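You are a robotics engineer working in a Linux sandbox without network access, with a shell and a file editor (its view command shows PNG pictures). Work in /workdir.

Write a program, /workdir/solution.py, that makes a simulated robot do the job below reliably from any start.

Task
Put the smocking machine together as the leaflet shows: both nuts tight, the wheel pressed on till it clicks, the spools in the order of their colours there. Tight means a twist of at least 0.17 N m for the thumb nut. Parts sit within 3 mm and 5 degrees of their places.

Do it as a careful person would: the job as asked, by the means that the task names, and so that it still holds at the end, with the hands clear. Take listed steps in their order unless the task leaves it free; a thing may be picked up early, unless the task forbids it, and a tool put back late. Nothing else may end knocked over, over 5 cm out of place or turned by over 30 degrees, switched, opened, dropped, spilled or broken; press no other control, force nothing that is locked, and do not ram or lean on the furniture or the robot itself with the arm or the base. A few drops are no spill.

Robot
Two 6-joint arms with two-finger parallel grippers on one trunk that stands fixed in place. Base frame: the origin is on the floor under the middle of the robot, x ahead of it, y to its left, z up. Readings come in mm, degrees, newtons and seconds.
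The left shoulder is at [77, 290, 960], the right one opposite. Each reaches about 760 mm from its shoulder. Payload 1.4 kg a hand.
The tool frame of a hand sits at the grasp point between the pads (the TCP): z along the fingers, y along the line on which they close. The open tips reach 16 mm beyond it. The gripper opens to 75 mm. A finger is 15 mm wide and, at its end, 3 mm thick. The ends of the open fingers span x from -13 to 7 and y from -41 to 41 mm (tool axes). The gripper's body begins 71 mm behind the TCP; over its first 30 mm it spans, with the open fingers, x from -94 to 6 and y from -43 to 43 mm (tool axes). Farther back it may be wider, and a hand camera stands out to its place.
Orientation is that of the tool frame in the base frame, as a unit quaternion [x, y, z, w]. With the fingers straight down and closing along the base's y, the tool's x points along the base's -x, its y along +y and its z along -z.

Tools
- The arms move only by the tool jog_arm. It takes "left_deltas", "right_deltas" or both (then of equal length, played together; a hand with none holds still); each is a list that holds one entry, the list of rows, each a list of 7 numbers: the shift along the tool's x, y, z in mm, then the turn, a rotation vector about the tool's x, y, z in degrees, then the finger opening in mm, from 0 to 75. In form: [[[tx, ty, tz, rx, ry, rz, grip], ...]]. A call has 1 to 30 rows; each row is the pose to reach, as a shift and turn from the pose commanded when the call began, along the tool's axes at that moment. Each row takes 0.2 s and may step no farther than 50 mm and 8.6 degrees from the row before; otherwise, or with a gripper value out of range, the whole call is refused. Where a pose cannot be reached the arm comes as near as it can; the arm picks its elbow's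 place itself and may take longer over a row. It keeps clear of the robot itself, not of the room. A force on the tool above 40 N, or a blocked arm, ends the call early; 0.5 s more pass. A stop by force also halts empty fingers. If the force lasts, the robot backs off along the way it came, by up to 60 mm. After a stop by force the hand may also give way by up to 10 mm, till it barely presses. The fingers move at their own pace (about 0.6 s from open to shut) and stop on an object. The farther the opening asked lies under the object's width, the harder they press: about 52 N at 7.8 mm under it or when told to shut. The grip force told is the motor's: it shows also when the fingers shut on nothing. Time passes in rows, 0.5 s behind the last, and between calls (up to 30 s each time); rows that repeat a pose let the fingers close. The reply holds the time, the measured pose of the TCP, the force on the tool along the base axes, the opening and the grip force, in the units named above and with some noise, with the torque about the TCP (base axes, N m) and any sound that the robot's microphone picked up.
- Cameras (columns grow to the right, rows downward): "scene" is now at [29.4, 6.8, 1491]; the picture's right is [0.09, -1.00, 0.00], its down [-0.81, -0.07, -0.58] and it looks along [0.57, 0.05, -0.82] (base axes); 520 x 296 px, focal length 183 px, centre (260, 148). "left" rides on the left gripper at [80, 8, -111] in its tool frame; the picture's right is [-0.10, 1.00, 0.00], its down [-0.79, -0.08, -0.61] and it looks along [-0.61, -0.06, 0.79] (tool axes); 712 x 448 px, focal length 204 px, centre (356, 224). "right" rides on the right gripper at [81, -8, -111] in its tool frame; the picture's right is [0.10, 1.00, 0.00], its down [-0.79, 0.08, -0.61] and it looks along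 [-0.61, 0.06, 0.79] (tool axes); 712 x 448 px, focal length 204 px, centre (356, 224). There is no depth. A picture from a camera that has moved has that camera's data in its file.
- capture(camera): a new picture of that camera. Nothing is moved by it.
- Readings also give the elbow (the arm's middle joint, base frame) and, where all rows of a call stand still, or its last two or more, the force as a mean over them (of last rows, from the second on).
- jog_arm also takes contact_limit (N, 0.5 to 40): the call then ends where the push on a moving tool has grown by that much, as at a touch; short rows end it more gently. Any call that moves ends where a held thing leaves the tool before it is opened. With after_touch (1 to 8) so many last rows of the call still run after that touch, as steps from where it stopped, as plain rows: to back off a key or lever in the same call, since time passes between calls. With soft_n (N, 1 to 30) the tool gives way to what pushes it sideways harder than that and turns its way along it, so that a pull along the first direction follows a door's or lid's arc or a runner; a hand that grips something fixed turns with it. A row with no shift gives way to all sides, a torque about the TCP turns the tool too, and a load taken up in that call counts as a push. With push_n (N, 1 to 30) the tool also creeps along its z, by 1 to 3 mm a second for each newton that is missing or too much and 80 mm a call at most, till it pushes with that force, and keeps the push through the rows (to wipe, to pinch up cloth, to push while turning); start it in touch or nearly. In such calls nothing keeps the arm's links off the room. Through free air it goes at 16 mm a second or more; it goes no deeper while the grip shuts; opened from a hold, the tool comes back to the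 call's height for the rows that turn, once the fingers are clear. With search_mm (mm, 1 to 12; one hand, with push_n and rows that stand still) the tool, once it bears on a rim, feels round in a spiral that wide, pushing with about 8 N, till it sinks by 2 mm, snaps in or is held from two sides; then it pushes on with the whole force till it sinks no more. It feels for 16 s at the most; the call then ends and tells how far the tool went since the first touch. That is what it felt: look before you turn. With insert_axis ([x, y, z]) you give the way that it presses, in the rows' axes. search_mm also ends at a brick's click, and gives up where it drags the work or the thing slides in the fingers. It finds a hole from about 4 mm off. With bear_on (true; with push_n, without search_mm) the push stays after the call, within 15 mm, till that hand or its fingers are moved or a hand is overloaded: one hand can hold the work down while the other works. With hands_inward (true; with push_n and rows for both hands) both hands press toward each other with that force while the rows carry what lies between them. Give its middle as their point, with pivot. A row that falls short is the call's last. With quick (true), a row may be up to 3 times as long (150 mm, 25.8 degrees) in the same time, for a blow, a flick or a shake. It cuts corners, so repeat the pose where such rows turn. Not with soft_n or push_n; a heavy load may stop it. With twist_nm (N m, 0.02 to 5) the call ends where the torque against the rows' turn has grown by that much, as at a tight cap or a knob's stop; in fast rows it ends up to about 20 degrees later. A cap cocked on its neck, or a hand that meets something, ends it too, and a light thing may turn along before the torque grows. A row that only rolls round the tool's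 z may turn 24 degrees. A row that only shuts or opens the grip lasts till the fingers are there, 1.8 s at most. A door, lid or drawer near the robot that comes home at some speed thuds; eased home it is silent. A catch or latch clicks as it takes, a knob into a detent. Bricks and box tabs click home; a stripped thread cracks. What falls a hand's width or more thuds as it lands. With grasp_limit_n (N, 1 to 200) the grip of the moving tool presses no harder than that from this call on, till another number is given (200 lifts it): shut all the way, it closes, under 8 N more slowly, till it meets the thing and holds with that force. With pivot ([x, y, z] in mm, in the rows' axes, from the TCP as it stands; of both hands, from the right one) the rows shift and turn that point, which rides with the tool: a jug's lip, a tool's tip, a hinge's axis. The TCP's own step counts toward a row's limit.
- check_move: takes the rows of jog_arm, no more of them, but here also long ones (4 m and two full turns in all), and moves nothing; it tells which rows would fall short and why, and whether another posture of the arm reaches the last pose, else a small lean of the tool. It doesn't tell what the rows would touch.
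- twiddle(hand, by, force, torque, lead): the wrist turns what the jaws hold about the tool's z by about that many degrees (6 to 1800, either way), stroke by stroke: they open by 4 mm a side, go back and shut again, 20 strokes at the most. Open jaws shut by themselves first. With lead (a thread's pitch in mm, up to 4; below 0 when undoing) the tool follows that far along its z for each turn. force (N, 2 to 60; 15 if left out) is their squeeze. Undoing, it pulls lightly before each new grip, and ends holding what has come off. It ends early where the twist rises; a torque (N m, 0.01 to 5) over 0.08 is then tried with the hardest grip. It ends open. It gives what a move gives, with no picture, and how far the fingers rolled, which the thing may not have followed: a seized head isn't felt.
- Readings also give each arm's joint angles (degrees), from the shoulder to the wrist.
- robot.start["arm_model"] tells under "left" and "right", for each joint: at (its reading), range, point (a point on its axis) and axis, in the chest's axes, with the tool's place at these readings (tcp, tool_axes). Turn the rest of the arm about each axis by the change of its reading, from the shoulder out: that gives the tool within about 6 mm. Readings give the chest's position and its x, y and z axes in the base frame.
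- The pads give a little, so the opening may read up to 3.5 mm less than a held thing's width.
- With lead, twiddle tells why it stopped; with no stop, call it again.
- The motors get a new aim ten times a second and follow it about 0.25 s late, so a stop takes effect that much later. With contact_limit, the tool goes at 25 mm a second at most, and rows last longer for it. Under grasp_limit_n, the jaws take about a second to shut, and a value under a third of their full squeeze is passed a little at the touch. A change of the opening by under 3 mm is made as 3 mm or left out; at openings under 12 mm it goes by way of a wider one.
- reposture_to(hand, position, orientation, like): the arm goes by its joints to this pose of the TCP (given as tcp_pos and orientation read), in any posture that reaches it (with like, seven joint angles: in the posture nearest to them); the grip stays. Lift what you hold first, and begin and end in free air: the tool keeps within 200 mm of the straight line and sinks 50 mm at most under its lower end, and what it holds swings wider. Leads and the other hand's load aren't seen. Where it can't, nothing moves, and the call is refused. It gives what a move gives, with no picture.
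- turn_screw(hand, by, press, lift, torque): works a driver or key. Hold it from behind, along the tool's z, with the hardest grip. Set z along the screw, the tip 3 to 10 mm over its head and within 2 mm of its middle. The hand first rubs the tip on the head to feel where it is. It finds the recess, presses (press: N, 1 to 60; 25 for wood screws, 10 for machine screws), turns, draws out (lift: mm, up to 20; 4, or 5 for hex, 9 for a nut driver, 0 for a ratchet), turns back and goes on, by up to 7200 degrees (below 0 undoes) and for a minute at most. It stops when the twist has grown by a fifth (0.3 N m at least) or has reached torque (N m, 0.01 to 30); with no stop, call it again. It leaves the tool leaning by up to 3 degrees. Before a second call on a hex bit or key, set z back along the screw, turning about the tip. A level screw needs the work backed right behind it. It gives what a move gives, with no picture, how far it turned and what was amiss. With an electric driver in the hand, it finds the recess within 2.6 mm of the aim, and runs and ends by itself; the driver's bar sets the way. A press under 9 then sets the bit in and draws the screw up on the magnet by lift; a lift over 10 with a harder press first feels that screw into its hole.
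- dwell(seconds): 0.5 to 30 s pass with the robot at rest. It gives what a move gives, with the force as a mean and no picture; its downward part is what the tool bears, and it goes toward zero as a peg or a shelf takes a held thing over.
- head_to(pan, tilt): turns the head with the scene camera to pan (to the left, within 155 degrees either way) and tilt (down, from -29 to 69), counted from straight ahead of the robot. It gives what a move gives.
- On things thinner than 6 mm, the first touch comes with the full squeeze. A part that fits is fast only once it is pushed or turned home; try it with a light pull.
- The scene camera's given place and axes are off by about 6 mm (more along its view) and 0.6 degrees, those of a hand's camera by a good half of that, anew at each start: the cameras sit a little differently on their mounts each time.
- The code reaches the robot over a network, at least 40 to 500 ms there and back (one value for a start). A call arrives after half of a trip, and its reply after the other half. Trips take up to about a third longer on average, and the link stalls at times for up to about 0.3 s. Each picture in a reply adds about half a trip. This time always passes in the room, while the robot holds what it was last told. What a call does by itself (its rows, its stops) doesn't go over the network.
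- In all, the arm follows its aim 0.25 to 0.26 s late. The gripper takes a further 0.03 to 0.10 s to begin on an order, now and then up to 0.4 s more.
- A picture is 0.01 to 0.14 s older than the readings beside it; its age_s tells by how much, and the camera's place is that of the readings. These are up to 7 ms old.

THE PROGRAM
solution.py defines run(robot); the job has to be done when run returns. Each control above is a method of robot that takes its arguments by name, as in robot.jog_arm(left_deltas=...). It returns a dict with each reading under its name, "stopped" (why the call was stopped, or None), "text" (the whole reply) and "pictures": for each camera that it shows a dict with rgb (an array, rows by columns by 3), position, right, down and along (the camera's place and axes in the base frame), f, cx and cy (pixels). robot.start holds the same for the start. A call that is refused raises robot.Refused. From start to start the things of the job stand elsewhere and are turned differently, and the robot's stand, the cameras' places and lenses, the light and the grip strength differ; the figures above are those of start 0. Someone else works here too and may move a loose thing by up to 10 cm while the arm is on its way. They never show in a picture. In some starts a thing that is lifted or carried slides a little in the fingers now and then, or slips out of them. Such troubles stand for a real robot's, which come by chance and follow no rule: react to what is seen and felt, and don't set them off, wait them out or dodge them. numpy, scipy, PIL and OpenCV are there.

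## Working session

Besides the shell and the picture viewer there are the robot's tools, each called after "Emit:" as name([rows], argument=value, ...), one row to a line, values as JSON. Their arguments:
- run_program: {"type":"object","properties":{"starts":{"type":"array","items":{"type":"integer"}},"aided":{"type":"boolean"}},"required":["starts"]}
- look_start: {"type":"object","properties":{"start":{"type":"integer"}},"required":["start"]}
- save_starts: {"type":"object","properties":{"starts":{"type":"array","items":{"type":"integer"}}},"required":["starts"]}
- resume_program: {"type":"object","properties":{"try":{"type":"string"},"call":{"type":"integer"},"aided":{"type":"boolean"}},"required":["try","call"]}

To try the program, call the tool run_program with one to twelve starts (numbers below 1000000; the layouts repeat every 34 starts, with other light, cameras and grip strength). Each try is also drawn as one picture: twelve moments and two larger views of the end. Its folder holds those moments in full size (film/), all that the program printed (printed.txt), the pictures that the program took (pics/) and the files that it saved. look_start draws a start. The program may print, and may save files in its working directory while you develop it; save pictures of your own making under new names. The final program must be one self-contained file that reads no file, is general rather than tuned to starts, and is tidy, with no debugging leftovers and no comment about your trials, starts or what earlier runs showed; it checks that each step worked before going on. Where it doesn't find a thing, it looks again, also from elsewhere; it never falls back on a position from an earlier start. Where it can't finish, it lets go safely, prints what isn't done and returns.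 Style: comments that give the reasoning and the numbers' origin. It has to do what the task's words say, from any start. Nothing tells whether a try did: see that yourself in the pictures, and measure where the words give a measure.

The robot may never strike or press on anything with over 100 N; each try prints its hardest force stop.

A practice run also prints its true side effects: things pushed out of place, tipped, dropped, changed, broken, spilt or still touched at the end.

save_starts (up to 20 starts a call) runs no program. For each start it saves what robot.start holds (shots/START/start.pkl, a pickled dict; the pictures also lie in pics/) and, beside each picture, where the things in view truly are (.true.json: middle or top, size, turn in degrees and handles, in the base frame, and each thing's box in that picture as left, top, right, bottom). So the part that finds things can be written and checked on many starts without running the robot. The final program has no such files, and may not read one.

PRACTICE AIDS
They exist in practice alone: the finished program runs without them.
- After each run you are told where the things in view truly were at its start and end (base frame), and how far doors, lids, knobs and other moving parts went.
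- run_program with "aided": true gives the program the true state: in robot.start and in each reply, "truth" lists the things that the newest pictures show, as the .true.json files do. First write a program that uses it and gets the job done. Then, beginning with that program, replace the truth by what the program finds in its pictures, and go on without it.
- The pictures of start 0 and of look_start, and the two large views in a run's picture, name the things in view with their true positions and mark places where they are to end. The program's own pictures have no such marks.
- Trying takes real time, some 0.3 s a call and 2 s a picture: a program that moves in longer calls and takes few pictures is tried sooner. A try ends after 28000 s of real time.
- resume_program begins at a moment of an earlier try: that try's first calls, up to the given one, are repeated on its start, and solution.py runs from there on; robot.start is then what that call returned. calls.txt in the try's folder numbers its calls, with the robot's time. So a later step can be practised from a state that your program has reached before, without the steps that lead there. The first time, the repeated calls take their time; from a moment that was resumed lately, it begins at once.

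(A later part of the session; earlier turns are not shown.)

```bash
cd /workdir && cat src/f_hand.py src/g_arm.py
```

```text
from e_view import *
from b_joints import *
# ----------------------------------------------------------------------------
# The hand's own shape, in the tool frame, as one hand's camera shows the other hand
# ----------------------------------------------------------------------------

FULL_OPENING = 75.0
TIP, TIP_FRONT, TIP_REAR = 16.0, 7.5, -4.0
# A finger is a wedge. For each level z: its front and rear edge (x), and its inner and outer face (y, from the pad).
FINGER = [(TIP, TIP_FRONT, TIP_REAR, 0, 2.5), (-14, 8, -35, 0.5, 7), (-36, 8.5, -62, 2, 16), (-52, 9, -90, 2.5, 22),
          (-70, 9, -90, 2.5, 22)]
# The two outlines of a finger that its own camera sees against the table.
FINGER_OUTLINES = [[(7.78, 1.89, 14.13), (8.03, 6.86, -14.26), (8.35, 12.25, -28), (8.67, 21.7, -51.6)],
                   [(-2.83, -0.12, 15), (-17.12, -0.04, 0), (-34.77, 1.15, -20)], [(-2.83, 0.3, 16.13), (-2.83, 1.5, 16.13)]]


def finger_solids(opening, sides=(1, -1), fatter=0.0):
    return [Solid([(x, side * (opening / 2 + y), z + fatter) for z, front, rear, inner, outer in levels
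                   for x in (front + fatter, rear - fatter) for y in (inner - fatter, outer + fatter)])
            for side in sides for levels in zip(FINGER, FINGER[1:])]


def body_solids():
    return [Solid(box_corners((-94, -50, -85), (8, 50, -60))), Solid(box_corners((-76, -32, -200), (-12, 32, -85)))]


def hand_screen(opening):
    """What the hand hides from its camera, with a rim for the picture's blur."""
    shape = Shape()
    shape.solids = finger_solids(opening, fatter=0.7) + body_solids()
    return shape


def finger_outlines(opening):
    shape = Shape()
    for side, outline in itertools.product((1, -1), FINGER_OUTLINES):
        corners = (np.array(outline) + Y * opening / 2) * [1, side, 1]
        for a, b in zip(corners, corners[1:]):
            shape.line(a, b)
    return shape


class HandCloud:
    """Points on the hand for clearance checks: dense on the fingertips, which work within a millimetre or two
    of other things, and sparse on the rest, which keeps well away."""

    def __init__(self):
        tip, *root = finger_solids(0, (1,))
        housing = apply(pose((80, 0, -110), rot(Y, -37.5)), box_corners((-23, -32, -26), (23, 32, 2)))
        strut = box_corners((-12, -16, -130), (75, 16, -118))
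        rest = body_solids() + [Solid(housing), Solid(strut)]
        self.fine = tip.cloud(2.5), np.vstack([s.cloud(7.0) for s in root]), np.vstack([s.cloud(12.0) for s in rest])
        self.rough = tip.corners, np.vstack([s.corners for s in root]), np.vstack([s.corners for s in rest])

    def points(self, opening, rough=False):
        tip, root, rest = self.rough if rough else self.fine
        return [np.vstack([p + Y * opening / 2, (p + Y * opening / 2) * [1, -1, 1]]) for p in (tip, root)] + [rest]

    def clearance(self, relief, T, opening, rough=False, wider=0):
        """Spare height of the hand at one pose or many; 0 is the least that is worked with. A rough check takes
        the corners only: quick, and right wherever it finds no room."""
        margins = ((1, 1.0), (3, 3.0), (8, 6.0))  # sideways and below: for the tips, the fingers' roots, the rest
        return np.min([relief.clearance(apply(T, points), beside + wider) - below
                       for points, (beside, below) in zip(self.points(opening, rough), margins)], axis=0)


HAND_CLOUD = HandCloud()
from f_hand import *
# ----------------------------------------------------------------------------
# An arm that learns its own errors from its camera and allows for its joints' softness and friction
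# ----------------------------------------------------------------------------

# Measured on the arm, joint by joint. A link trails its motor's reading by the backlash (degrees, with a scatter) and by
# a share FLEX of the motor's own lag. In all, friction holds it some degrees behind its command, and a load bends it
# away at so many N m for each degree.
BACKLASH = np.array([0.07, 0.0, 0.0, 0.02, 0.07, 0.04])
BACKLASH_SCATTER = np.array([0.07, 0.04, 0.05, 0.1, 0.1, 0.1])
FLEX = np.array([0.28, 0.28, 0.2, 0.04, 0.04, 0.04])
FRICTION = np.array([0.14, 0.36, 0.24, 0.52, 0.5, 0.54])
STIFFNESS = np.array([5.0, 5.0, 5.4, 0.67, 0.67, 0.5])
# How far off the readings may be before any picture: the joints' zeros (degrees), the shoulder's place against the
# board and the fingers' against the wrist (mm and degrees each). They cover the "some millimetres and 2 to 6 degrees"
# of the robot's description and the error of the scene camera that finds the board.
DOUBT = np.r_[0.5, 1.2, 0.8, 3.5, 1.5, 3.5, 18, 14, 7, 0.5, 1.2, 1.0, 1, 1, 1.5, 0.3, 0.3, 0.3, BACKLASH_SCATTER]
ZEROS, STAND, FINGERS, SLACK = (slice(k, k + 6) for k in range(0, 24, 6))


class Trouble(Exception):
    """A step did not go as it should; the caller looks again and tries anew."""


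class Arm:
    def __init__(self, robot, name):
        self.robot, self.name, self.side = robot, name, 1 if name == "left" else -1
        self.site, self.world = np.eye(4), None
        self.error, self.covariance = np.zeros(24), np.diag(DOUBT ** 2)
        self.read(robot.start)
        self.q, self.play = self.motors.copy(), np.zeros(6)  # the links' angles, and the backlash that is taken up
        self.aim, self.opening = self.q.copy(), FULL_OPENING  # what is commanded
        self.mount = inv(forward(self.side, self.q)) @ View(robot.start["pictures"][name]).told
        self.thing = self.grasp = None  # what is held, and its pose in the tool frame
        self.load = 0.0  # N of its weight that the arm bears
        self.droop = np.zeros(6)  # by how much the command must lead each joint, friction and load apart

    def read(self, reply):
        """Joint readings come in tenths of a degree, which is 0.8 mm at the tool; the tool's reading sharpens them."""
        q = np.delete(np.array(reply[self.name + "_joint angles"], float), 2)
        told = pose(reply[self.name + "_tcp_pos"], Rotation.from_quat(reply[self.name + "_orientation"]).as_matrix())
        J, W = jacobian(self.side, q), belief(0.1, 0.07)
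        self.motors = q + np.linalg.solve(J.T @ W @ J + np.eye(6) / 0.04 ** 2, J.T @ W @ gap(told, forward(self.side, q)))
        self.width = reply[self.name + "_gripper_width"]
        self.force = np.array(reply.get(self.name + "_mean force", reply[self.name + "_force"]), float)
        self.moment = np.array(reply[self.name + "_moment"], float)

    # Where the hand truly is

    def frames(self, error):
        at = pose(shoulder(self.side))
        return nudge(self.site @ at, error[STAND]) @ inv(at), nudge(np.eye(4), error[FINGERS])

    def tool(self, q=None, error=None):
        """The tool's true pose in the board's frame at the joint angles q."""
        q, error = self.q if q is None else q, self.error if error is None else error
        stand, fingers = self.frames(error)
        return stand @ forward(self.side, q + error[ZEROS] + error[SLACK]) @ fingers

    def joints(self, T):
        """The joint angles at which the tool truly is at T (one pose or many)."""
        stand, fingers = self.frames(self.error)
        q = backward(self.side, inv(stand) @ T @ inv(fingers))
        return q - self.error[ZEROS] - self.error[SLACK]

    def camera_slopes(self, error):
        camera = self.tool(error=error) @ self.mount
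        return camera, np.array([gap(self.tool(error=error + 0.01 * e) @ self.mount, camera) / 0.01 for e in np.eye(24)]).T

    def picture(self):
        view = View(self.robot.capture(camera=self.name)["pictures"][self.name])
        view.riders = [(hand_screen(self.width), inv(self.mount))]
        return view

    def look(self):
        """Takes a picture, locates its camera by the board, and learns from that (an iterated Kalman filter)."""
        view = self.picture()
        prior, J = self.camera_slopes(self.error)
        unmodelled = belief(0.15, 0.04)
        information = np.linalg.inv(J @ self.covariance @ J.T + np.linalg.inv(unmodelled))
        others = [t.body for t in self.world.things if not t.landmark and not t.held]
        if self.thing:
            others.append((self.thing.kind.shape, self.tool() @ self.grasp))
        fit = locate_camera(view, self.world.landmarks(), prior, information, others)
        view.located = fit.share > 0.5 and fit.found > 200
        if view.located:
            H = fit.information - information
            H -= H @ np.linalg.solve(H + unmodelled, H)
            error, known = self.error, np.linalg.inv(self.covariance)
            for _ in range(2):
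                camera, J = self.camera_slopes(error)
                error = error + np.linalg.solve(known + J.T @ H @ J, J.T @ H @ gap(fit.T, camera) + known @ (self.error - error))
            self.error, self.covariance = error, np.linalg.inv(known + J.T @ H @ J)
        view.T = fit.T if view.located else prior
        trace("look", self.name, "%.2f %d" % (fit.share, fit.found), gap(fit.T, prior))  # DEV
        return view

    def find_mount(self):
        """The camera may sit several millimetres off its given place, most along its view. The fingers' outlines at
        three openings tell where it is."""
        sights = []
        for opening in (FULL_OPENING, 50.0, 25.0):
            self.set_fingers(opening)
            view = self.picture()
            view.riders = []
            sights.append((view, [(finger_outlines(self.width), np.eye(4))]))
        information = belief((2.5, 2.5, 6), 0.35, self.mount)
        starts = [self.mount @ pose(shift) for shift in itertools.product((-3, 3), (0,), (-9, 0, 9))]
        fit = max((fit_camera(sights, T, self.mount, information, spreads=(6, 4, 2.5, 1.5, 1, 0.8)) for T in starts), key=lambda f: f.found)
        trace("mount", self.name, "%.2f" % fit.share, gap(fit.T, self.mount))  # DEV
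        if fit.share < 0.6:
            raise Trouble("the %s camera does not show its fingers clearly" % self.name)
        self.mount = fit.T

    # Moving

    def slopes(self, q, at=0 * Z):
        """The Jacobian in the board's axes for the point `at` of the tool frame."""
        return np.kron(np.eye(2), self.site[:3, :3]) @ jacobian(self.side, q, forward(self.side, q)[:3, :3] @ at)

    def give(self, q, force, torque=0 * Z, at=0 * Z):
        """How far the command must lie beyond the joints q for the tool to exert this force (N) and torque (N m)."""
        return self.slopes(q, at).T @ np.r_[np.degrees(force) / 1000, torque] / STIFFNESS

    def neutral(self, q):
        """The command under which the joints would rest at q if they had no friction."""
        return q + self.droop + self.give(q, Z * self.load)

    def send(self, aims, openings=None, **options):
        """One call that commands these joint angles row by row. Returns the reply; a stop or shortfall is Trouble."""
        back = inv(forward(self.side, self.aim))
        openings = np.broadcast_to(self.opening if openings is None else openings, len(aims))
        steps = [back @ forward(self.side, aim) for aim in aims]
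        rows = [np.r_[T[:3, 3], rotvec(T), opening].tolist() for T, opening in zip(steps, openings)]
        before = self.motors
        reply = self.robot.jog_arm(**{self.name + "_deltas": [rows]}, **options)
        self.read(reply)
        why = reply["stopped"] or next((str(v) for k, v in reply.items() if k.startswith(self.name + " hand out of reach")), None)
        # After a stop the robot commands the pose that it has got to.
        self.aim, self.opening = np.array(self.motors if why else aims[-1]), float(openings[-1])
        self.play = np.clip(self.play + self.motors - before, -BACKLASH, BACKLASH)
        self.q = self.motors - self.play - FLEX * (self.aim - self.droop - self.motors)
        # What the pictures told of the backlash's scatter fades as the joints move.
        kept = np.r_[np.ones(18), 0.9 * np.exp(-np.abs(self.motors - before) / 0.5)]
        self.error = self.error * kept
        self.covariance = self.covariance * np.outer(kept, kept) + np.diag((1 - kept ** 2) * DOUBT ** 2)
        if why:
            raise Trouble("the %s arm stopped: %s" % (self.name, why))
        return reply

    def commands(self, path):
        """Commands that make the joints follow the path: each leads its joint by its friction. Also returns how
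        far each joint goes on its last way."""
        held, aims, run = self.q.copy(), [], np.zeros(6)
        for q in path:
            moving = (np.abs(q - held) > 0.15 * FRICTION) | ((q - held) * run > 0)
            step = np.where(moving, q - held, 0)
            run = np.where(step * run < 0, step, run + step)
            held = held + step
            aims.append(self.neutral(held) + FRICTION * np.sign(run))
        return aims, run

    def follow(self, path, pace=40.0, opening=None):
        """Goes along a path of joint angles, easing in and out, at `pace` mm a row at most. Returns how far each
        joint went on its last way."""
        path = np.vstack([self.q, path])
        poses = [forward(self.side, q) for q in path]
        steps = np.array([gap(b, a) for a, b in zip(poses, poses[1:])])
        length = np.maximum(np.linalg.norm(steps[:, :3], axis=1), np.linalg.norm(steps[:, 3:], axis=1) * 40 / 6) / pace
        length = np.r_[0, np.cumsum(length + 1e-6)]
        ends = np.linspace(0, length[-1], int(length[-1] / 17) + 2)
        for start, end in zip(ends, ends[1:]):
            count = int(1.5 * (end - start)) + 3
            t = np.arange(1, count + 1) / count
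            along = start + (end - start) * t * t * (3 - 2 * t)
            aims, run = self.commands(np.array([np.interp(along, length, joint) for joint in path.T]).T)
            self.send(aims + aims[-1:], opening)
        return run

    def line(self, T):
        """Joint angles along the straight way from here to the pose T."""
        start = self.tool()
        step = gap(T, start)
        count = int(max(norm(step[:3]) / 4, norm(step[3:]) / 2)) + 1
        path = self.joints(np.array([nudge(start, step * k / count) for k in range(1, count + 1)]))
        if spare(path).min() < min(0, spare(self.q)) - 3:
            raise Trouble("the %s arm does not reach there" % self.name)
        return path

    def slide(self, T, pace=8.0, opening=None):
        self.follow(self.line(T), pace, opening)

    def nearly(self, T, at, slack=0.4):
        """Joint angles that bring the tool's point `at` exactly where the pose T has it. The wrist's joints stick
        and then jump by some 0.4 degrees, so they stay as they are if they are that near; the others make up for it."""
        q = self.joints(T)
        q[3:] = np.where(np.abs(q - self.q) < slack, self.q, q)[3:]
        for _ in range(2):
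            q[:3] += np.linalg.solve(self.slopes(q, at)[:3, :3], apply(T, at) - apply(self.tool(q), at))
        return q

    def steer(self, T, at=TIP_MIDDLE):
        self.follow([self.nearly(T, at)], 4.0)

    def set_fingers(self, opening, **options):
        self.send([self.aim] * 3, opening, **options)

    # Travelling

    def raised(self, q, height):
        """Joint angles on the way straight up from q, as far as the joints allow."""
        poses = np.array([shifted(self.tool(q), Z * h) for h in np.linspace(0, height, int(height / 8) + 2)])
        path = self.joints(poses)
        path[:, 1] -= 0.5 * np.maximum(JOINT_RANGE[2, 0] - path[:, 2], 0)  # a bent elbow lowers the hand
        path = path.clip(*JOINT_RANGE.T)
        path[0] = q
        return path

    def room(self, relief, path, opening, wider):
        """The least spare height of the hand, and of what it holds, along a path."""
        poses = np.array([self.tool(q) for q in path])
        room = HAND_CLOUD.clearance(relief, poses, opening, wider=wider).min()
        if self.thing:
            room = min(room, relief.clearance(apply(poses @ self.grasp, self.thing.kind.cloud), wider).min())
        return room

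    def travel(self, goal, opening=None):
        """Goes up, across and down to the joint angles `goal`, no higher than it takes to pass well over all
        things: a part that slips out then does not fall far."""
        relief, widest = self.world.relief(), max(self.opening, opening or 0) if not self.thing else self.width
        low, high = (self.tool(q)[2, 3] for q in (self.q, goal))
        for level in min(low, high) + np.arange(0, 300, 12):
            up, down = self.raised(self.q, max(level - low, 0)), self.raised(goal, max(level - high, 0))[::-1]
            across = np.linspace(up[-1], down[0], int(np.abs(down[0] - up[-1]).max() / 1.2) + 2)
            if self.room(relief, across, widest, 12) > 10:
                break
        else:
            raise Trouble("the %s arm finds no free way" % self.name)
        run = self.follow(np.vstack([up, across, down]), 24.0 if self.thing else 40.0, opening)
        # A joint that has run on in free air trails its command by its friction; the rest is scatter, and droop.
        more = self.aim - self.neutral(self.q) - FRICTION * np.sign(run)
        self.droop += np.where(np.abs(run) > 2 * FRICTION + 0.5, 0.15 * more.clip(-1, 1), 0)
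        trace("travel", more, np.sign(run), self.force)  # DEV
```

```bash
cd /workdir && cat src/h_board.py src/i_plan.py src/j_carry.py
```

```text
from g_arm import *
# ----------------------------------------------------------------------------
# Finding the board
# ----------------------------------------------------------------------------


def find_board(view):
    """The board's pose in the robot's base frame from a scene picture, or None. Its green base is the greenest
    patch of that size at table height in front of the robot; the board's edges then give the exact place."""
    x, y = np.meshgrid(np.arange(200, 850, 4.0), np.arange(-600, 600, 4.0), indexing="ij")
    uv = view.project(np.stack([x, y, np.full_like(x, BASE)], -1))[0]
    green = np.clip(-sample(view.tone, uv)[..., 1], 0, 0.3) * view.inside(uv)
    inner, outer = cv2.blur(green, (50, 35)), cv2.blur(green, (70, 55))
    best = np.unravel_index((1.5 * inner - outer).argmax(), x.shape)
    guess, board = pose((x[best], y[best], 0)), board_shape()
    information = belief((25, 25, 0.1), (0.01, 0.01, 10))
    fits = [fit_thing([view], board, guess @ pose(R=rot(Z, yaw)), guess, information, spreads=(3, 2, 1.4, 1)) for yaw in (0, -7, 7, -14, 14)]
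    fit = max(fits, key=lambda f: f.found)
    trace("board", fit.T[:3, 3], rotvec(fit.T), "%.2f" % fit.share)  # DEV
    return fit.T if fit.share > 0.3 else None
from h_board import *
# ----------------------------------------------------------------------------
# Choosing the arm and the grasp, and the stops on the way where one grasp does not serve both ends
# ----------------------------------------------------------------------------

# From the wrist's pitch joint to the fingertips. A push along this line does not bend the soft wrist.
STIFF_LINE = unit([44, 0, 256])
PICK_ROOM, RELEASE_ROOM = 8.0, 5.0  # mm by which the fingers open past a part's width, at the least


class Station:
    """A pose in which a part is taken or left, and what each way of holding it there costs (inf: can't be done).
    way: the line along which it comes and goes; care: how much a stiff push along that line matters."""

    def __init__(self, kind, T, way=Z * 30, room=PICK_ROOM, care=1.0, allowed=None):
        self.kind, self.T, self.way, self.room, self.care, self.allowed = kind, T, way, room, care, allowed
        self.tools = (T @ kind.alike)[:, None] @ kind.grasps  # by likeness of the part and by grasp
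        self.costs, self.checked = None, False

    def rate(self, arms, relief):
        self.costs = np.full((len(arms), *self.tools.shape[:2]), np.inf)
        likely = (self.tools[..., 2, 2] < -0.35) & (np.abs(self.tools[..., 2, 1]) < 0.55)
        if self.allowed:
            likely &= self.allowed(self.tools)
        like, grasp = np.nonzero(likely)
        tools = self.tools[like, grasp]
        clear = self.clearance(relief, tools, grasp, rough=True) >= 0
        like, grasp, tools = like[clear], grasp[clear], tools[clear]
        off_line = np.degrees(np.arccos(np.clip(-(tools[:, :3, :3] @ STIFF_LINE) @ unit(self.way), -1, 1)))
        cost = self.kind.costs[grasp] / 2 + self.care * (off_line / 40) ** 2 + 12 * tools[:, 2, 1] ** 2
        for costs, arm in zip(self.costs, arms):
            left = np.minimum(spare(arm.joints(tools)), spare(arm.joints(shifted(tools, self.way))))
            costs[like, grasp] = np.where(left > 2, cost + (np.maximum(22 - left, 0) / 12) ** 2, np.inf)
        return self

    def clearance(self, relief, tools, grasp, **options):
        """The fingers sweep from the part's width out to the opening that lets it in."""
        clearance = np.zeros(len(tools))
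        for width in np.unique(self.kind.widths[grasp]):
            for some in np.array_split(np.flatnonzero(self.kind.widths[grasp] == width), len(tools) // 200 + 1):
                clearance[some] = np.min([HAND_CLOUD.clearance(relief, tools[some], width + more, **options)
                                          for more in (0, self.room)], axis=0)
        return clearance

    def check(self, relief):
        """Strikes out what the rough check let through, and marks down what passes narrowly."""
        like, grasp = np.nonzero(np.isfinite(self.costs).any(0))
        tools = self.tools[like, grasp]
        roomy = self.clearance(relief, tools, grasp, wider=3) >= 0
        like, grasp, tools = like[~roomy], grasp[~roomy], tools[~roomy]
        self.costs[:, like, grasp] += np.where(self.clearance(relief, tools, grasp) >= 0, 0.7, np.inf)
        self.checked = True
        return self


class Move:
    """One carry: the arm, the grasp's number, and the part's pose (of its likenesses) at both ends."""

    def __init__(self, arms, start, end):
        total = start.costs.min(1) + end.costs.min(1)
        k, self.grasp = np.unravel_index(total.argmin(), total.shape)
        self.arm, self.cost, self.end = arms[k], total.min(), end
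        self.taken, self.left = (s.T @ s.kind.alike[s.costs[k, :, self.grasp].argmin()] for s in (start, end))


def free_spots(thing, relief, arms):
    """Level places on the mat with room all round the part: the best for each arm, and the best for both."""
    x, y = np.meshgrid(np.arange(-170, 110, 10.0), np.arange(-380, 381, 10.0))
    spots = np.c_[x.ravel(), y.ravel(), np.full(x.size, MAT)]
    radius = int(np.linalg.norm(np.ptp(thing.kind.corners, axis=0)) / 2)
    inside = ((spots[:, :2] > BOARD[0] + radius + 12) & (spots[:, :2] < BOARD[1] - radius - 12)).all(1)
    crowding = sum(relief.height(spots, radius + room) > MAT + 1 for room in (8, 16, 25, 40, 60))
    spots, crowding = spots[inside & (crowding < 5)], crowding[inside & (crowding < 5)]
    # An arm has the widest choice of postures some 380 mm from its shoulder.
    reach = [np.abs(np.linalg.norm((spots - apply(arm.site, shoulder(arm.side)))[:, :2], axis=1) - 380) for arm in arms]
    return [spots[k] for k in {(r + 30 * crowding).argmin() for r in reach + [np.max(reach, axis=0)] if len(r)}]


def stops(thing, relief, arms):
    """Stations at which the part may be put down on the way. It may be let go leaning a little, and drops flat."""
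    kind = thing.kind
    for spot, rest in itertools.product(free_spots(thing, relief, arms), kind.rests):
        turns = 1 if kind.round and abs(rest[2, 2]) > 0.9 else 12 if len(kind.flips) > 1 else 24
        for k in range(turns):
            yield Station(kind, kind.resting(rot(Z, 15 * k) @ rest, *spot), care=1.5).rate(arms, relief)


def next_move(thing, goal, arms, relief):
    """The first carry of the cheapest series, of three at most, that brings the part to the goal station."""
    start = Station(thing.kind, thing.T).rate(arms, relief).check(relief)
    goal.rate(arms, relief).check(relief)
    direct, extra = Move(arms, start, goal), 9.0  # what one more carry costs
    if direct.cost < extra + 3:
        return direct
    between = list(stops(thing, relief, arms))
    while between:
        first, last = (s.costs.min(1).ravel() for s in (start, goal))
        costs = np.array([s.costs.min(1).ravel() for s in between])
        to, onward = (costs + first).min(1) + extra, (costs + last).min(1)
        second = (costs + onward[:, None]).min(0) + extra
        totals = np.array([to + onward, to + (costs + second).min(1)])
        hops, k = np.unravel_index(totals.argmin(), totals.shape)
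        if totals.min() >= direct.cost:
            break
        series = [k, (costs + costs[k] + onward[:, None]).min(1).argmin()][:hops + 1]
        if all(between[n].checked for n in series):
            move = Move(arms, start, between[k])
            move.cost = totals.min()
            return move
        for n in series:
            if not between[n].checked:
                between[n].check(relief)
    if not np.isfinite(direct.cost):
        raise Trouble("no grasp brings the %s to its place" % thing.kind.name)
    return direct
from i_plan import *
# ----------------------------------------------------------------------------
# Taking and holding a part
# ----------------------------------------------------------------------------


def sight(arm, thing, doubt=3.0):
    """Looks at a part that lies still, and corrects its place. False if it is not about where it was thought."""
    view = arm.look()
    if not view.located:
        return False
    others = [arm.world.board] + arm.world.standing(but=thing)
    information = belief((doubt, doubt, 0.15), (0.4, 0.4, 2 * doubt))
    spreads = (5, 3.5, 2.5, 1.5, 1, 0.8) if doubt > 1.5 else (2, 1.4, 1, 0.8)
    fit = fit_thing([view], thing.kind.shape, thing.T, thing.T, information, others, spreads)
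    trace("sight", thing.kind.name, "%.2f %d" % (fit.share, fit.found), gap(fit.T, thing.T))  # DEV
    arm.robot.show(view, [(thing.kind.shape, fit.T)], others)  # DEV
    if fit.share < 0.45:
        return False
    thing.T = fit.T
    return True


def between_pads(grasp, planned):
    """The pose in the tool frame that shut pads give to a part at `grasp`: they centre it and turn it flat to
    them. `planned` is the tool's pose in the part's frame, which tells the faces that they meet."""
    middle = apply(grasp @ planned, TIP_MIDDLE)
    grasp = turned(grasp, middle, swing(grasp[:3, :3] @ planned[:3, 1], Y))
    return shifted(grasp, -Y * middle[1])


def pads(tool):
    """What the pads tell of the pose of a part between them, as an information matrix."""
    return belief((1e3, 0.1, 1e3), (0.15, 1e3, 0.15), tool)


def take(arm, thing, move):
    """Goes to the part, looks at it from just above, grips it, and notes how it lies in the hand."""
    kind, relief = thing.kind, arm.world.relief(but=thing)
    planned, width = kind.grasps[move.grasp], kind.widths[move.grasp]
    thing.T = move.taken
    tool = thing.T @ planned
    opening = next((width + room for room in (20, 16, 12) if width + room <= FULL_OPENING
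                    and HAND_CLOUD.clearance(relief, tool, width + room + 3) >= 0), width + PICK_ROOM)
    back = unit(Z - tool[:3, 1] * tool[2, 1])  # upward, square to the line on which the fingers close
    above = apply(thing.T, kind.corners)[:, 2].max() - apply(tool, TIP_MIDDLE)[2]
    arm.travel(arm.joints(shifted(tool, back * (above + 14))).clip(*JOINT_RANGE.T), opening)
    if not sight(arm, thing) or norm(thing.T[:3, 3] - move.taken[:3, 3]) > 5:
        raise Trouble("the %s is not where it was" % kind.name)
    arm.slide(shifted(thing.T @ planned, back * (above + 4)))
    if not sight(arm, thing, 1.0):
        raise Trouble("the %s is not where it was" % kind.name)
    tool = thing.T @ planned
    arm.slide(shifted(tool, back * 2.5), 5.0)
    for _ in range(3):
        arm.steer(tool)
        miss = gap(arm.tool(), tool)
        trace("  at part", miss)  # DEV
        if norm(miss[:3]) < 1.0:
            break
    arm.set_fingers(0.0)
    trace("  width", arm.width, width, arm.force)  # DEV
    if not -4.5 < arm.width - width < 1.5:
        arm.set_fingers(opening)
        arm.slide(shifted(arm.tool(), back * (above + 10)))
        raise Trouble("the fingers did not get hold of the %s" % kind.name)
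    arm.thing, thing.held = thing, True
    arm.grasp = between_pads(inv(arm.tool()) @ thing.T, planned)
    # The part still stands on its support, which fixes its distance from the camera better than its size does.
    view = arm.look()
    tool = view.T @ inv(arm.mount)
    prior = tool @ between_pads(inv(tool) @ thing.T, planned)
    fit = fit_thing([view], kind.shape, prior, prior, belief((1.5, 1.5, 0.2), 1.0) + pads(tool), [arm.world.board] + arm.world.standing(), (2, 1.4, 1, 0.8))
    trace("  held", "%.2f %d" % (fit.share, fit.found), gap(fit.T, prior), gap(fit.T, thing.T))  # DEV
    arm.robot.show(view, [(kind.shape, fit.T)], [arm.world.board])  # DEV
    arm.grasp = inv(tool) @ fit.T
    arm.load = kind.weight


def lift(arm):
    """Draws the held part straight up until it is clear of what it stood in."""
    cloud = apply(arm.tool() @ arm.grasp, arm.thing.kind.cloud)
    arm.slide(shifted(arm.tool(), Z * (6 - min(arm.world.relief().clearance(cloud, 3), 0))), 4.0)


def check_hold(arm):
    """Looks at the board and at the held part, which may have slid in the fingers."""
    view = arm.look()
    tool = view.T @ inv(arm.mount)
    prior = tool @ arm.grasp
    fit = fit_thing([view], arm.thing.kind.shape, prior, prior, belief(2, 4) + pads(tool), arm.world.landmarks(), (3, 2, 1.4, 1, 0.8))
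    trace("  hold", "%.2f %d" % (fit.share, fit.found), gap(inv(tool) @ fit.T, arm.grasp), arm.width, arm.force)  # DEV
    arm.robot.show(view, [(arm.thing.kind.shape, fit.T)] + arm.world.landmarks(), [], fit.T)  # DEV
    return view


def push_down(arm, T, foot, force, radius=0.0, turn=0.0):
    """Lowers the held part to the pose T and bears on with `force`, while the hand circles by `radius` and turns to
    and fro by `turn`, so that the part finds its way. Returns the step from T to where the part has got."""
    tool = T @ inv(arm.grasp)
    at = apply(arm.grasp, foot)
    goal = arm.nearly(tool, at)
    count = 2 + int(norm(gap(tool, arm.tool())[:3]) / 3)
    aims = arm.commands(np.linspace(arm.q, goal, count + 1)[1:])[0]
    press = arm.give(goal, -Z * force, at=at)
    aims.append(aims[-1] + press / 2)
    slopes, centre = arm.slopes(goal, at), arm.neutral(goal) + press
    if radius:
        for k in range(1, 17):
            size = min(k / 4, 1, (17 - k) / 4)
            step = size * np.array([radius * np.cos(k * np.pi / 3), radius * np.sin(k * np.pi / 3), 0, 0, 0, turn * np.sin(k * np.pi / 2)])
            aims.append(centre + np.linalg.solve(slopes, step))
    arm.send(aims + [centre] * 2)
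    now = arm.tool() @ arm.grasp
    return np.r_[apply(now, foot) - apply(T, foot), gap(now, T)[3:]]
```

```bash
cd /workdir && cat dev/boot.py dev/harness.py dev/truthlib.py dev/util.py dev/t31.py solution.py v.py; ls runs; cat shots/7/pics/000_scene.true.json | head -60
```

```text
from truthlib import *
from j_carry import *
from harness import Rec
def P(p,az,t): return pose(p,rot(Z,az)@rot(Y,-t)@DOWN)
def park(a): a.travel(backward(a.side,P((330,400*a.side,950),0,0)))
def boot(r,s):
    arms=[Arm(r,h) for h in ('left','right')]
    for a in arms: a.follow(np.linspace(a.q,backward(a.side,P((330,400*a.side,950),0,0)),10))
    v=View(r.capture(camera='scene')['pictures']['scene'])
    B=find_board(v); w=World(inv(B)); tr=truth(s); w.things=things_of(tr,board_of(tr))
    for a in arms: a.site,a.world=w.site,w
    for a in arms:
        s=a.side
        a.travel(a.joints(P((-110,170*s,880),-25*s,5)))
        a.find_mount(); a.set_fingers(75.)
        a.look()
        for T in (P((-60,100*s,860),-20*s,30),P((-50,130*s,850),-60*s,15),P((-50,200*s,870),30*s,10)):
            q=a.joints(T)
            if spare(q)>0: a.travel(q); a.look()
        park(a)
    return arms,w
def checkpoint(r,name,state):
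    pickle.dump((r.n,state),open('ck_%s.pkl'%name,'wb')); print('CHECKPOINT',name,r.n)
def restore(robot,run,name):
    import glob
    n,state=pickle.load(open(glob.glob('/workdir/runs/%03d_*/ck_%s.pkl'%(run,name))[0],'rb'))
    r=Rec(robot,n)
    for a in state[0]: a.robot=r
    for t in state[1].things: t.kind={k.name:k for k in KINDS.values()}[t.kind.name]
    return r,state
import sys,pickle,time,traceback,os
import numpy as np
class Rec:
    """wraps robot: counts calls, records them"""
    def __init__(s,robot,n0=0):
        s._r=robot; s.start=robot.start; s.Refused=robot.Refused; s.n=n0; s.log=[]; s.truth=robot.start.get('truth'); s.notes=[]; s.last=dict(robot.start)
    def __getattr__(s,name):
        if name.startswith('_'): raise AttributeError(name)
        f=getattr(s._r,name)
        def call(**k):
            s.n+=1
            try: r=f(**k)
            except s.Refused as e:
                s.log.append((s.n,name,k,{'refused':str(e)})); raise
            q=dict(r)
            if q.get('pictures'): q['pictures']={c:{a:b for a,b in p.items() if a!='rgb'} for c,p in q['pictures'].items()}
            s.log.append((s.n,name,k,q)); s.last.update(r)
            if r.get('truth'): s.truth=r['truth']
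            return r
        return call
    def __getstate__(s): return {'n':s.n}
    def __setstate__(s,d): s.__dict__.update(d)
    def save(s):
        pickle.dump((s.log,s.notes),open('log.pkl','wb'))
    def show(s,view,things,others=(),T=None,r=56):
        from util import overlay,label
        import cv2
        T=things[0][1] if T is None else T
        c=things[0][0].corners(); c=T[:3,:3]@((c.min(0)+c.max(0))/2)+T[:3,3]
        im=label(overlay(view,things,3,others=others,around=(c,r)),s.n)
        cv2.imwrite('dbg_%03d_%d.png'%(s.n,len([f for f in os.listdir('.') if f.startswith('dbg_%03d'%s.n)])),im)
import sys; sys.path[:0]=['/workdir/src','/workdir/dev']
import json,pickle
from i_plan import *
np.set_printoptions(precision=2,suppress=True,linewidth=190)
KINDS={'slotted cheek':CHEEK,'bearing block':BLOCK,'top strap':STRAP,'drive roller':DRIVE_ROLLER,'top roller':TOP_ROLLER,'gathering spool':SPOOL,'thumb nut':NUT,'hand wheel':WHEEL}
def truth(s):
    T={}
    for c in ('scene','left','right'):
        for t in json.load(open(f'/workdir/shots/{s%34}/pics/000_{c}.true.json'))['things']: T[(t['name'],tuple(t['centre']))]=t
    return list(T.values())
def board_of(tr):
    c=[t for t in tr if t['name']=='top roller'][0]['centre']; return pose((c[0]-70,c[1]+250,0))
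def thing_of(t,B):
    k=KINDS[t['name']]; p=apply(inv(B),t['centre']); yaw=t['yaw']+90; tilt=t['tilt']
    if k is CHEEK: return Thing(k,pose((p[0],p[1],751)))
    if k is DRIVE_ROLLER: return Thing(k,pose((p[0],-250,766.8),LYING))
    if k is TOP_ROLLER: return Thing(k,pose((p[0],p[1],766.8),LYING))
    if k is WHEEL: return Thing(k,pose((-123.7,-320,773.3),LYING))
    R=rot(Z,yaw)@rot(X,tilt)
    return Thing(k,pose(p,R))
def things_of(tr,B): return [thing_of(t,B) for t in tr if t['name'] in KINDS]
import sys,json,glob,pickle,os
sys.path.insert(0,'/workdir/src'); sys.path.insert(0,'/workdir')
from e_view import *
np.set_printoptions(precision=2,suppress=True,linewidth=170)
def loadpic(f):
    d=json.load(open(f[:-4]+'.json')); d['rgb']=cv2.imread(f)[...,::-1].copy(); return d
def load(f): return View(loadpic(f))
def overlay(v,things,sc=3,crop=None,others=(),around=None,color=(0,255,255)):
    im=cv2.resize(v.rgb[...,::-1],None,fx=sc,fy=sc,interpolation=cv2.INTER_CUBIC)
    if things:
        p,t,w=v.edges(things,others); uv=(v.project(p)[0]+0.5)*sc-0.5
        for a in np.round(uv).astype(int): im[a[1],a[0]]=color
    if around is not None:
        c=v.project(np.array(around[0],float))[0]; r=around[1]
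        x0=int(np.clip(c[0]-r,0,v.size[0]-2*r));y0=int(np.clip(c[1]-r,0,v.size[1]-2*r)); crop=(x0,y0,x0+2*r,y0+2*r)
    if crop: im=im[int(crop[1]*sc):int(crop[3]*sc),int(crop[0]*sc):int(crop[2]*sc)]
    return np.ascontiguousarray(im[::-1,::-1] if v.size[0]==712 else im)
def sheet(ims,cols,out='/tmp/a.png'):
    H=max(i.shape[0] for i in ims);W=max(i.shape[1] for i in ims)
    R=-(-len(ims)//cols); M=np.zeros((R*H,cols*W,3),np.uint8)
    for k,i in enumerate(ims): M[k//cols*H:k//cols*H+i.shape[0],k%cols*W:k%cols*W+i.shape[1]]=i
    cv2.imwrite(out,M)
def label(im,t):
    im=np.ascontiguousarray(im); cv2.putText(im,str(t),(3,14),0,.5,(0,0,0),3); cv2.putText(im,str(t),(3,14),0,.5,(0,255,255),1); return im
def ortho(v,o,e1,e2,r1,r2,sc=5,grid=10):
    """picture on the plane o+a*e1+b*e2; a to the right, b up"""
    a=np.arange(r1[0],r1[1],1/sc); b=np.arange(r2[1],r2[0],-1/sc)
    P=np.array(o,float)+a[None,:,None]*np.array(e1)+b[:,None,None]*np.array(e2)
    uv=v.project(P)[0].astype('f4')
    im=cv2.remap(v.rgb[...,::-1].copy(),uv[...,0],uv[...,1],cv2.INTER_CUBIC)
    if grid:
        for g in np.arange(np.ceil(r1[0]/grid)*grid,r1[1],grid):
            i=int(round((g-r1[0])*sc)); im[::4,min(i,im.shape[1]-1)]=(255,255,0); cv2.putText(im,'%d'%g,(i+1,im.shape[0]-3),0,.35,(0,255,255))
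        for g in np.arange(np.ceil(r2[0]/grid)*grid,r2[1],grid):
            i=int(round((r2[1]-g)*sc)); im[min(i,im.shape[0]-1),::4]=(255,255,0); cv2.putText(im,'%d'%g,(1,i-2),0,.35,(0,255,255))
    return im
def rough_rider(v,h,w=75):
    s=1 if h=='left' else -1
    CAM=pose((80.5,8*s,-110),Rotation.from_matrix(np.array([[-.0975*s,.995,0],[-.787,-.077*s,-.612],[-.609,-.06*s,.791]]).T).as_matrix())
    g=Shape()
    for k in (1,-1):
        g.solids.append(Solid([(x,k*(w/2+y),z) for x,y,z in [(9,-1,18),(-14,-1,18),(9,5,18),(-14,5,18),(10,-1,-75),(-90,-1,-75),(10,28,-60),(-90,28,-75),(10,28,-80)]]))
    g.box((-94,-48,-200),(0,48,-68),False)
    v.riders=[(g,inv(CAM))]
    return CAM
def coarse_cam(v,things,turn=7,step=1.0,blur=3,others=(),top=4,shift=8):
    p,t,w=v.edges(things,others)
    k=max(1,len(p)//400); p,t,w=p[::k],t[::k],w[::k]
    g=np.arange(-turn,turn+.01,step); W=np.array(list(itertools.product(g,g,g)))
    W=W[np.linalg.norm(W,axis=1)<=turn]
    Rs=Rotation.from_rotvec(W,degrees=True).as_matrix()
    c=v.T[:3,3]
    sc=np.concatenate([v.match((p-c)@R+c,t@R,w,blur) for R in np.array_split(Rs,max(1,len(Rs)//200))])
    out=[];T0=v.T.copy()
    for i in np.argsort(-sc):
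        if all(norm(W[i]-W[j])>2.5*step for j in out): out.append(i)
        if len(out)==top: break
    fits=[fit_camera(v,things,nudge(T0,np.r_[0,0,0,W[i]]),T0,belief(shift,5),others,spreads=(6,4,2.5,1.5,1,.8)) for i in out]
    f=max(fits,key=lambda f:f.found); v.T=f.T
    return f
from truthlib import *
import time
from types import SimpleNamespace as NS
def tiltof(T): return 'az%d t%d s%d'%(heading(-T[:3,0]+T[:3,2]*0),np.degrees(np.arcsin(-T[2,0])),np.degrees(np.arcsin(T[2,1])))
D=CHEEK_FOOT+34
for s in map(int,sys.argv[1:]):
    tr=truth(s); B=board_of(tr); w=World(inv(B)); w.things=things_of(tr,B)
    rb=NS(start=pickle.load(open(f'/workdir/shots/{s}/start.pkl','rb')))
    arms=[Arm(rb,h) for h in ('left','right')]
    for a in arms: a.site,a.world=w.site,w
    G=[(CHEEK,pose((25,-85,CHEEK_FOOT)),25),(CHEEK,pose((25,85,CHEEK_FOOT)),25),(DRIVE_ROLLER,pose((25,0,D),LYING),55),(BLOCK,pose((25,-85,D+13)),40),(BLOCK,pose((25,85,D+13)),40),
       (TOP_ROLLER,pose((25,0,D+26),LYING),30),(STRAP,pose((25,-85,D+37.3)),25),(STRAP,pose((25,85,D+37.3)),25),(NUT,pose((41.5,-85,D+48.5)),20),(NUT,pose((41.5,85,D+48.5)),20),(WHEEL,pose((25,-106,D),LYING),0)]+[(SPOOL,pose((-47,y,780)),30) for y in PIN_Y]
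    print('==',s,B[:2,3])
    for k,T,up in G:
        c=[t for t in w.things if t.kind is k and not t.fitted]
        if not c: continue
        th=min(c,key=lambda t:norm(t.T[:3,3]-T[:3,3])); t0=time.time(); out=''
        for n in range(4):
            try:
                goal=Station(k,T,Z*up if up else -Y*25,RELEASE_ROOM,4.0 if up else 1.0)
                m=next_move(th,goal,arms,w.relief(th))
            except Trouble as e: out+=' FAIL'; break
            g=k.grasps[m.grasp]
            out+=' | %s c%.1f [%s]->[%s] d%.1f'%(m.arm.name[0],m.cost,tiltof(m.taken@g),tiltof(m.left@g),k.costs[m.grasp])
            th.T=m.left
            if m.end is goal: break
            out+=' at %s'%m.left[:3,3].round()
        th.T=T; th.fitted=True
        print('%-8s'%k.name[-6:],out,'%.1fs'%(time.time()-t0))
import sys; sys.path[:0]=['/workdir/src','/workdir/dev']
from boot import *
def run(robot):
    r=Rec(robot)
    try: main(r)
    finally: r.save()
def main(r):
    a=Arm(r,'left'); b=Arm(r,'right')
    b.follow(np.linspace(b.q,np.array([-20,58,51,56,90,0.]),10))
    a.follow(np.linspace(a.q,np.array([10,48,51,66,90,0.]),10))
    def stat(tag,f,n=14):
        Q=[];Qb=[]
        for k in range(n):
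            rep=f(k); a.read(rep); b.read(rep); Q.append(a.motors-a.aim); Qb.append(b.motors)
        Q=np.array(Q); print(tag,'elbow',Q[:,2],'sd',Q.std(0),'other',np.std(Qb,0)[:3]); return rep
    z=[0,0,0,0,0,0,75.]
    stat('1row',lambda k:r.jog_arm(left_deltas=[[z]]))
    stat('6row',lambda k:r.jog_arm(left_deltas=[[z]*6]))
    stat('contact',lambda k:r.jog_arm(left_deltas=[[z]*2],contact_limit=30))
    stat('tiny',lambda k:r.jog_arm(left_deltas=[[[0,0.01*(-1)**k,0,0,0,0,75.]]*2]))
    T=forward(1,a.aim)
    rep=stat('repost',lambda k:r.reposture_to(hand='left',position=T[:3,3].tolist(),orientation=Rotation.from_matrix(T[:3,:3]).as_quat().tolist()))
    print(rep['text'][:200])
    rng=np.random.default_rng(1)
    for k in range(12):
        q=a.aim+rng.normal(size=6)*[.5,.7,1,1,1,1]; T=forward(1,q); before=a.motors.copy(); c=r.last['clock']
        rep=r.reposture_to(hand='left',position=T[:3,3].tolist(),orientation=Rotation.from_matrix(T[:3,:3]).as_quat().tolist()); a.read(rep)
        print('dq',a.motors-before,'lag',q-a.motors,'%.1f'%(rep['clock']-c))
import sys,cv2,numpy as np
# v.py out scale file[:x0,y0,x1,y1] ...   (hand pictures are shown upright)
out=sys.argv[1]; sc=float(sys.argv[2]); ims=[]
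cols=None
for a in sys.argv[3:]:
    if a.startswith('c='): cols=int(a[2:]); continue
    f,*c=a.split(':')
    im=cv2.imread(f)
    if im.shape[1]==712: im=im[::-1,::-1]
    if c:
        x0,y0,x1,y1=map(int,c[0].split(',')); im=im[y0:y1,x0:x1]
    ims.append(cv2.resize(im,None,fx=sc,fy=sc,interpolation=cv2.INTER_CUBIC))
cols=cols or (1 if len(ims)==1 else 2)
H=max(i.shape[0] for i in ims);W=max(i.shape[1] for i in ims)
R=-(-len(ims)//cols); M=np.zeros((R*H,cols*W,3),np.uint8)
for k,i in enumerate(ims): M[k//cols*H:k//cols*H+i.shape[0],k%cols*W:k%cols*W+i.shape[1]]=i
cv2.imwrite(out,M)
002_start1
004_start0
005_start0
006_start5
007_start7
008_start41
009_start7
010_start7
011_start7
012_start7
013_start7
014_start7
015_start7
{"time_s": 0.0, "things": [{"name": "slotted cheek", "centre": [510.0, 185.0, 793.0], "size": [12.0, 50.0, 85.0], "yaw": -90.0, "tilt": 0, "foot_top_z": [751.0, 836.0], "box": [205, 116, 212, 135]}, {"name": "bearing block", "centre": [389.0, 179.0, 756.0], "size": [19.0, 22.0, 14.0], "yaw": -164.0, "tilt": 0, "foot_top_z": [749.0, 763.0]}, {"name": "top strap", "centre": [255.0, 134.0, 744.0], "size": [15.0, 50.0, 9.0], "yaw": -17.0, "tilt": 0, "foot_top_z": [740.0, 749.0], "box": [213, 186, 227, 193]}, {"name": "slotted cheek", "centre": [510.0, 115.0, 793.0], "size": [12.0, 50.0, 85.0], "yaw": -90.0, "tilt": 0, "foot_top_z": [751.0, 836.0], "box": [223, 115, 229, 135]}, {"name": "bearing block", "centre": [510.0, 270.0, 756.0], "size": [19.0, 22.0, 14.0], "yaw": 30.0, "tilt": 0, "foot_top_z": [749.0, 763.0]}, {"name": "top strap", "centre": [373.0, 61.0, 753.0], "size": [15.0, 50.0, 9.0], "yaw": -20.0, "tilt": 0, "foot_top_z": [749.0, 758.0], "box": [233, 155, 246, 163]}, {"name": "drive roller", "centre": [460.0, -360.0, 767.0], "size": [25.0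, 25.0, 207.0], "yaw": 180.0, "tilt": 90, "foot_top_z": [754.0, 780.0], "box": [319, 131, 365, 139]}, {"name": "top roller", "centre": [530.0, -350.0, 767.0], "size": [25.0, 25.0, 188.0], "yaw": 180.0, "tilt": 90, "foot_top_z": [754.0, 780.0], "box": [321, 118, 356, 125]}, {"name": "gathering spool", "centre": [510.0, 34.0, 764.0], "size": [24.0, 23.0, 30.0], "yaw": 101.0, "tilt": 0, "foot_top_z": [749.0, 779.0], "box": [243, 124, 249, 133]}, {"name": "gathering spool", "centre": [384.0, 280.0, 764.0], "size": [24.0, 23.0, 30.0], "yaw": 41.0, "tilt": 0, "foot_top_z": [749.0, 779.0], "box": [179, 153, 188, 162]}, {"name": "gathering spool", "centre": [330.0, 50.0, 764.0], "size": [24.0, 23.0, 30.0], "yaw": -90.0, "tilt": 0, "foot_top_z": [749.0, 779.0], "box": [238, 163, 245, 172]}, {"name": "gathering spool", "centre": [306.0, 203.0, 764.0], "size": [24.0, 23.0, 30.0], "yaw": -90.0, "tilt": 0, "foot_top_z": [749.0, 779.0], "box": [197, 171, 205, 180]}, {"name": "gathering spool", "centre": [410.0, 222.0, 764.0], "size": [24.0, 23.0, 30.0], "yaw": -76.0, "tilt": 0, "foot_top_z": [749.0, 779.0], "box": [195, 147, 203, 155]}, {"name": "thumb nut", "centre": [360.0, -255.0, 756.0], "size": [25.0, 24.0, 14.0], "yaw": -135.0, "tilt": 0, "foot_top_z": [749.0, 763.0], "box": [315, 155, 322, 162]}, {"name": "thumb nut", "centre": [313.0, -181.0, 756.0], "size": [25.0, 24.0, 14.0], "yaw": -173.0, "tilt": 0, "foot_top_z": [749.0, 763.0], "box": [299, 167, 306, 174]}, {"name": "hand wheel", "centre": [336.0, -420.0, 773.0], "size": [44.0, 44.0, 16.0], "yaw": 180.0, "tilt": 90, "foot_top_z": [749.0, 796.0], "box": [359, 155, 369, 166]}]}
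```

View /workdir/start0/pics/000_scene.png

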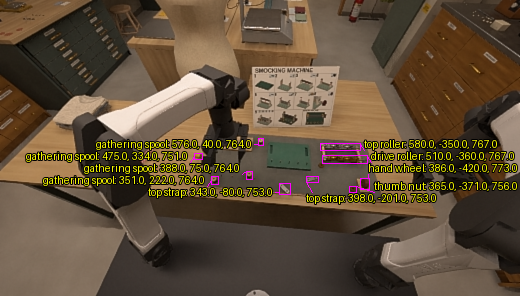

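```bash
cd /workdir && ls runs/014_start7 | head -50; cat runs/014_start7/solution.py 2>/dev/null | head -80; ls *.png | head -50
```

```text
calls.txt
ck_boot.pkl
ck_over.pkl
dbg_037_0.png
dbg_039_0.png
dbg_043_0.png
dbg_045_0.png
dbg_047_0.png
dbg_049_0.png
dbg_072_0.png
dbg_095_0.png
dbg_118_0.png
dbg_141_0.png
dbg_164_0.png
film
film.png
log.pkl
pics
printed.txt
solution.py
import sys; sys.path[:0]=['/workdir/src','/workdir/dev']
from boot import *
def run(robot):
    r=Rec(robot)
    try: main(r)
    finally: r.save()
def main(r):
    arms,w=boot(r,7)
    checkpoint(r,'boot',(arms,w))
    T=pose((25,85,CHEEK_FOOT))
    th=min([t for t in w.things if t.kind is CHEEK],key=lambda t:t.T[1,3])
    m=next_move(th,Station(CHEEK,T,Z*25,RELEASE_ROOM,4.0),arms,w.relief(th)); a=m.arm
    take(a,th,m); lift(a); check_hold(a)
    a.travel(a.joints(shifted(T,Z*22)@inv(a.grasp))); check_hold(a)
    a.slide(shifted(T,Z*15)@inv(a.grasp)); check_hold(a)
    checkpoint(r,'over',(arms,w))
    foot=apply(a.grasp,0*Z)
    for F,rad in ((3,0),(3,2.5),(3,4),(6,4),(1,3)):
      for off in ((0,0,0),(1.5,0,0),(-1.5,0,0),(0,1.5,0),(0,-1.5,0),(1.5,1.5,0),(-2.5,-1.5,0)):
        U=shifted(T,off)
        a.slide(shifted(U,Z*15.5)@inv(a.grasp)); a.steer(shifted(U,Z*14.5)@inv(a.grasp),foot)
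        b=gap(a.tool()@a.grasp,T)
        g=push_down(a,shifted(U,Z*10.5),0*Z,F,rad,rad/4); g[:3]+=np.array(off)+Z*10.5
        print('TRY',F,rad,off,'before',b[:3],'after',g,a.force)
      a.slide(shifted(T,Z*15.5)@inv(a.grasp)); check_hold(a)ls: cannot access '*.png': No such file or directory
```

```bash
cd /workdir && ls runs/014_start7/pics runs/005_start0/pics | head -80; tail -5 runs/014_start7/calls.txt; python v.py /tmp/a.png 1.4 runs/014_start7/pics/$(ls runs/014_start7/pics | grep png | tail -1)
```

```text
runs/005_start0/pics:
000_left.json
000_left.png
000_right.json
000_right.png
000_scene.json
000_scene.png
005_right.json
005_right.png
008_right.json
008_right.png
012_right.json
012_right.png
015_right.json
015_right.png
019_right.json
019_right.png
022_right.json
022_right.png
026_right.json
026_right.png
030_right.json
030_right.png

runs/014_start7/pics:
000_left.json
000_left.png
000_right.json
000_right.png
000_scene.json
000_scene.png
004_scene.json
004_scene.png
008_left.json
008_left.png
010_left.json
010_left.png
012_left.json
012_left.png
015_left.json
015_left.png
018_left.json
018_left.png
020_left.json
020_left.png
024_left.json
024_left.png
029_right.json
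029_right.png
032_right.json
032_right.png
034_right.json
034_right.png
037_right.json
037_right.png
040_right.json
040_right.png
042_right.json
042_right.png
046_right.json
046_right.png
050_left.json
050_left.png
052_left.json
052_left.png
057_left.json
057_left.png
060_left.json
060_left.png
062_left.json
062_left.png
065_left.json
065_left.png
093_left.json
093_left.png
123_left.json
123_left.png
150_left.json
150_left.png
177_left.json
160 392.9 s jog_arm
161 394.9 s jog_arm
162 400.1 s jog_arm
163 402.1 s jog_arm
164 402.4 s capture
```

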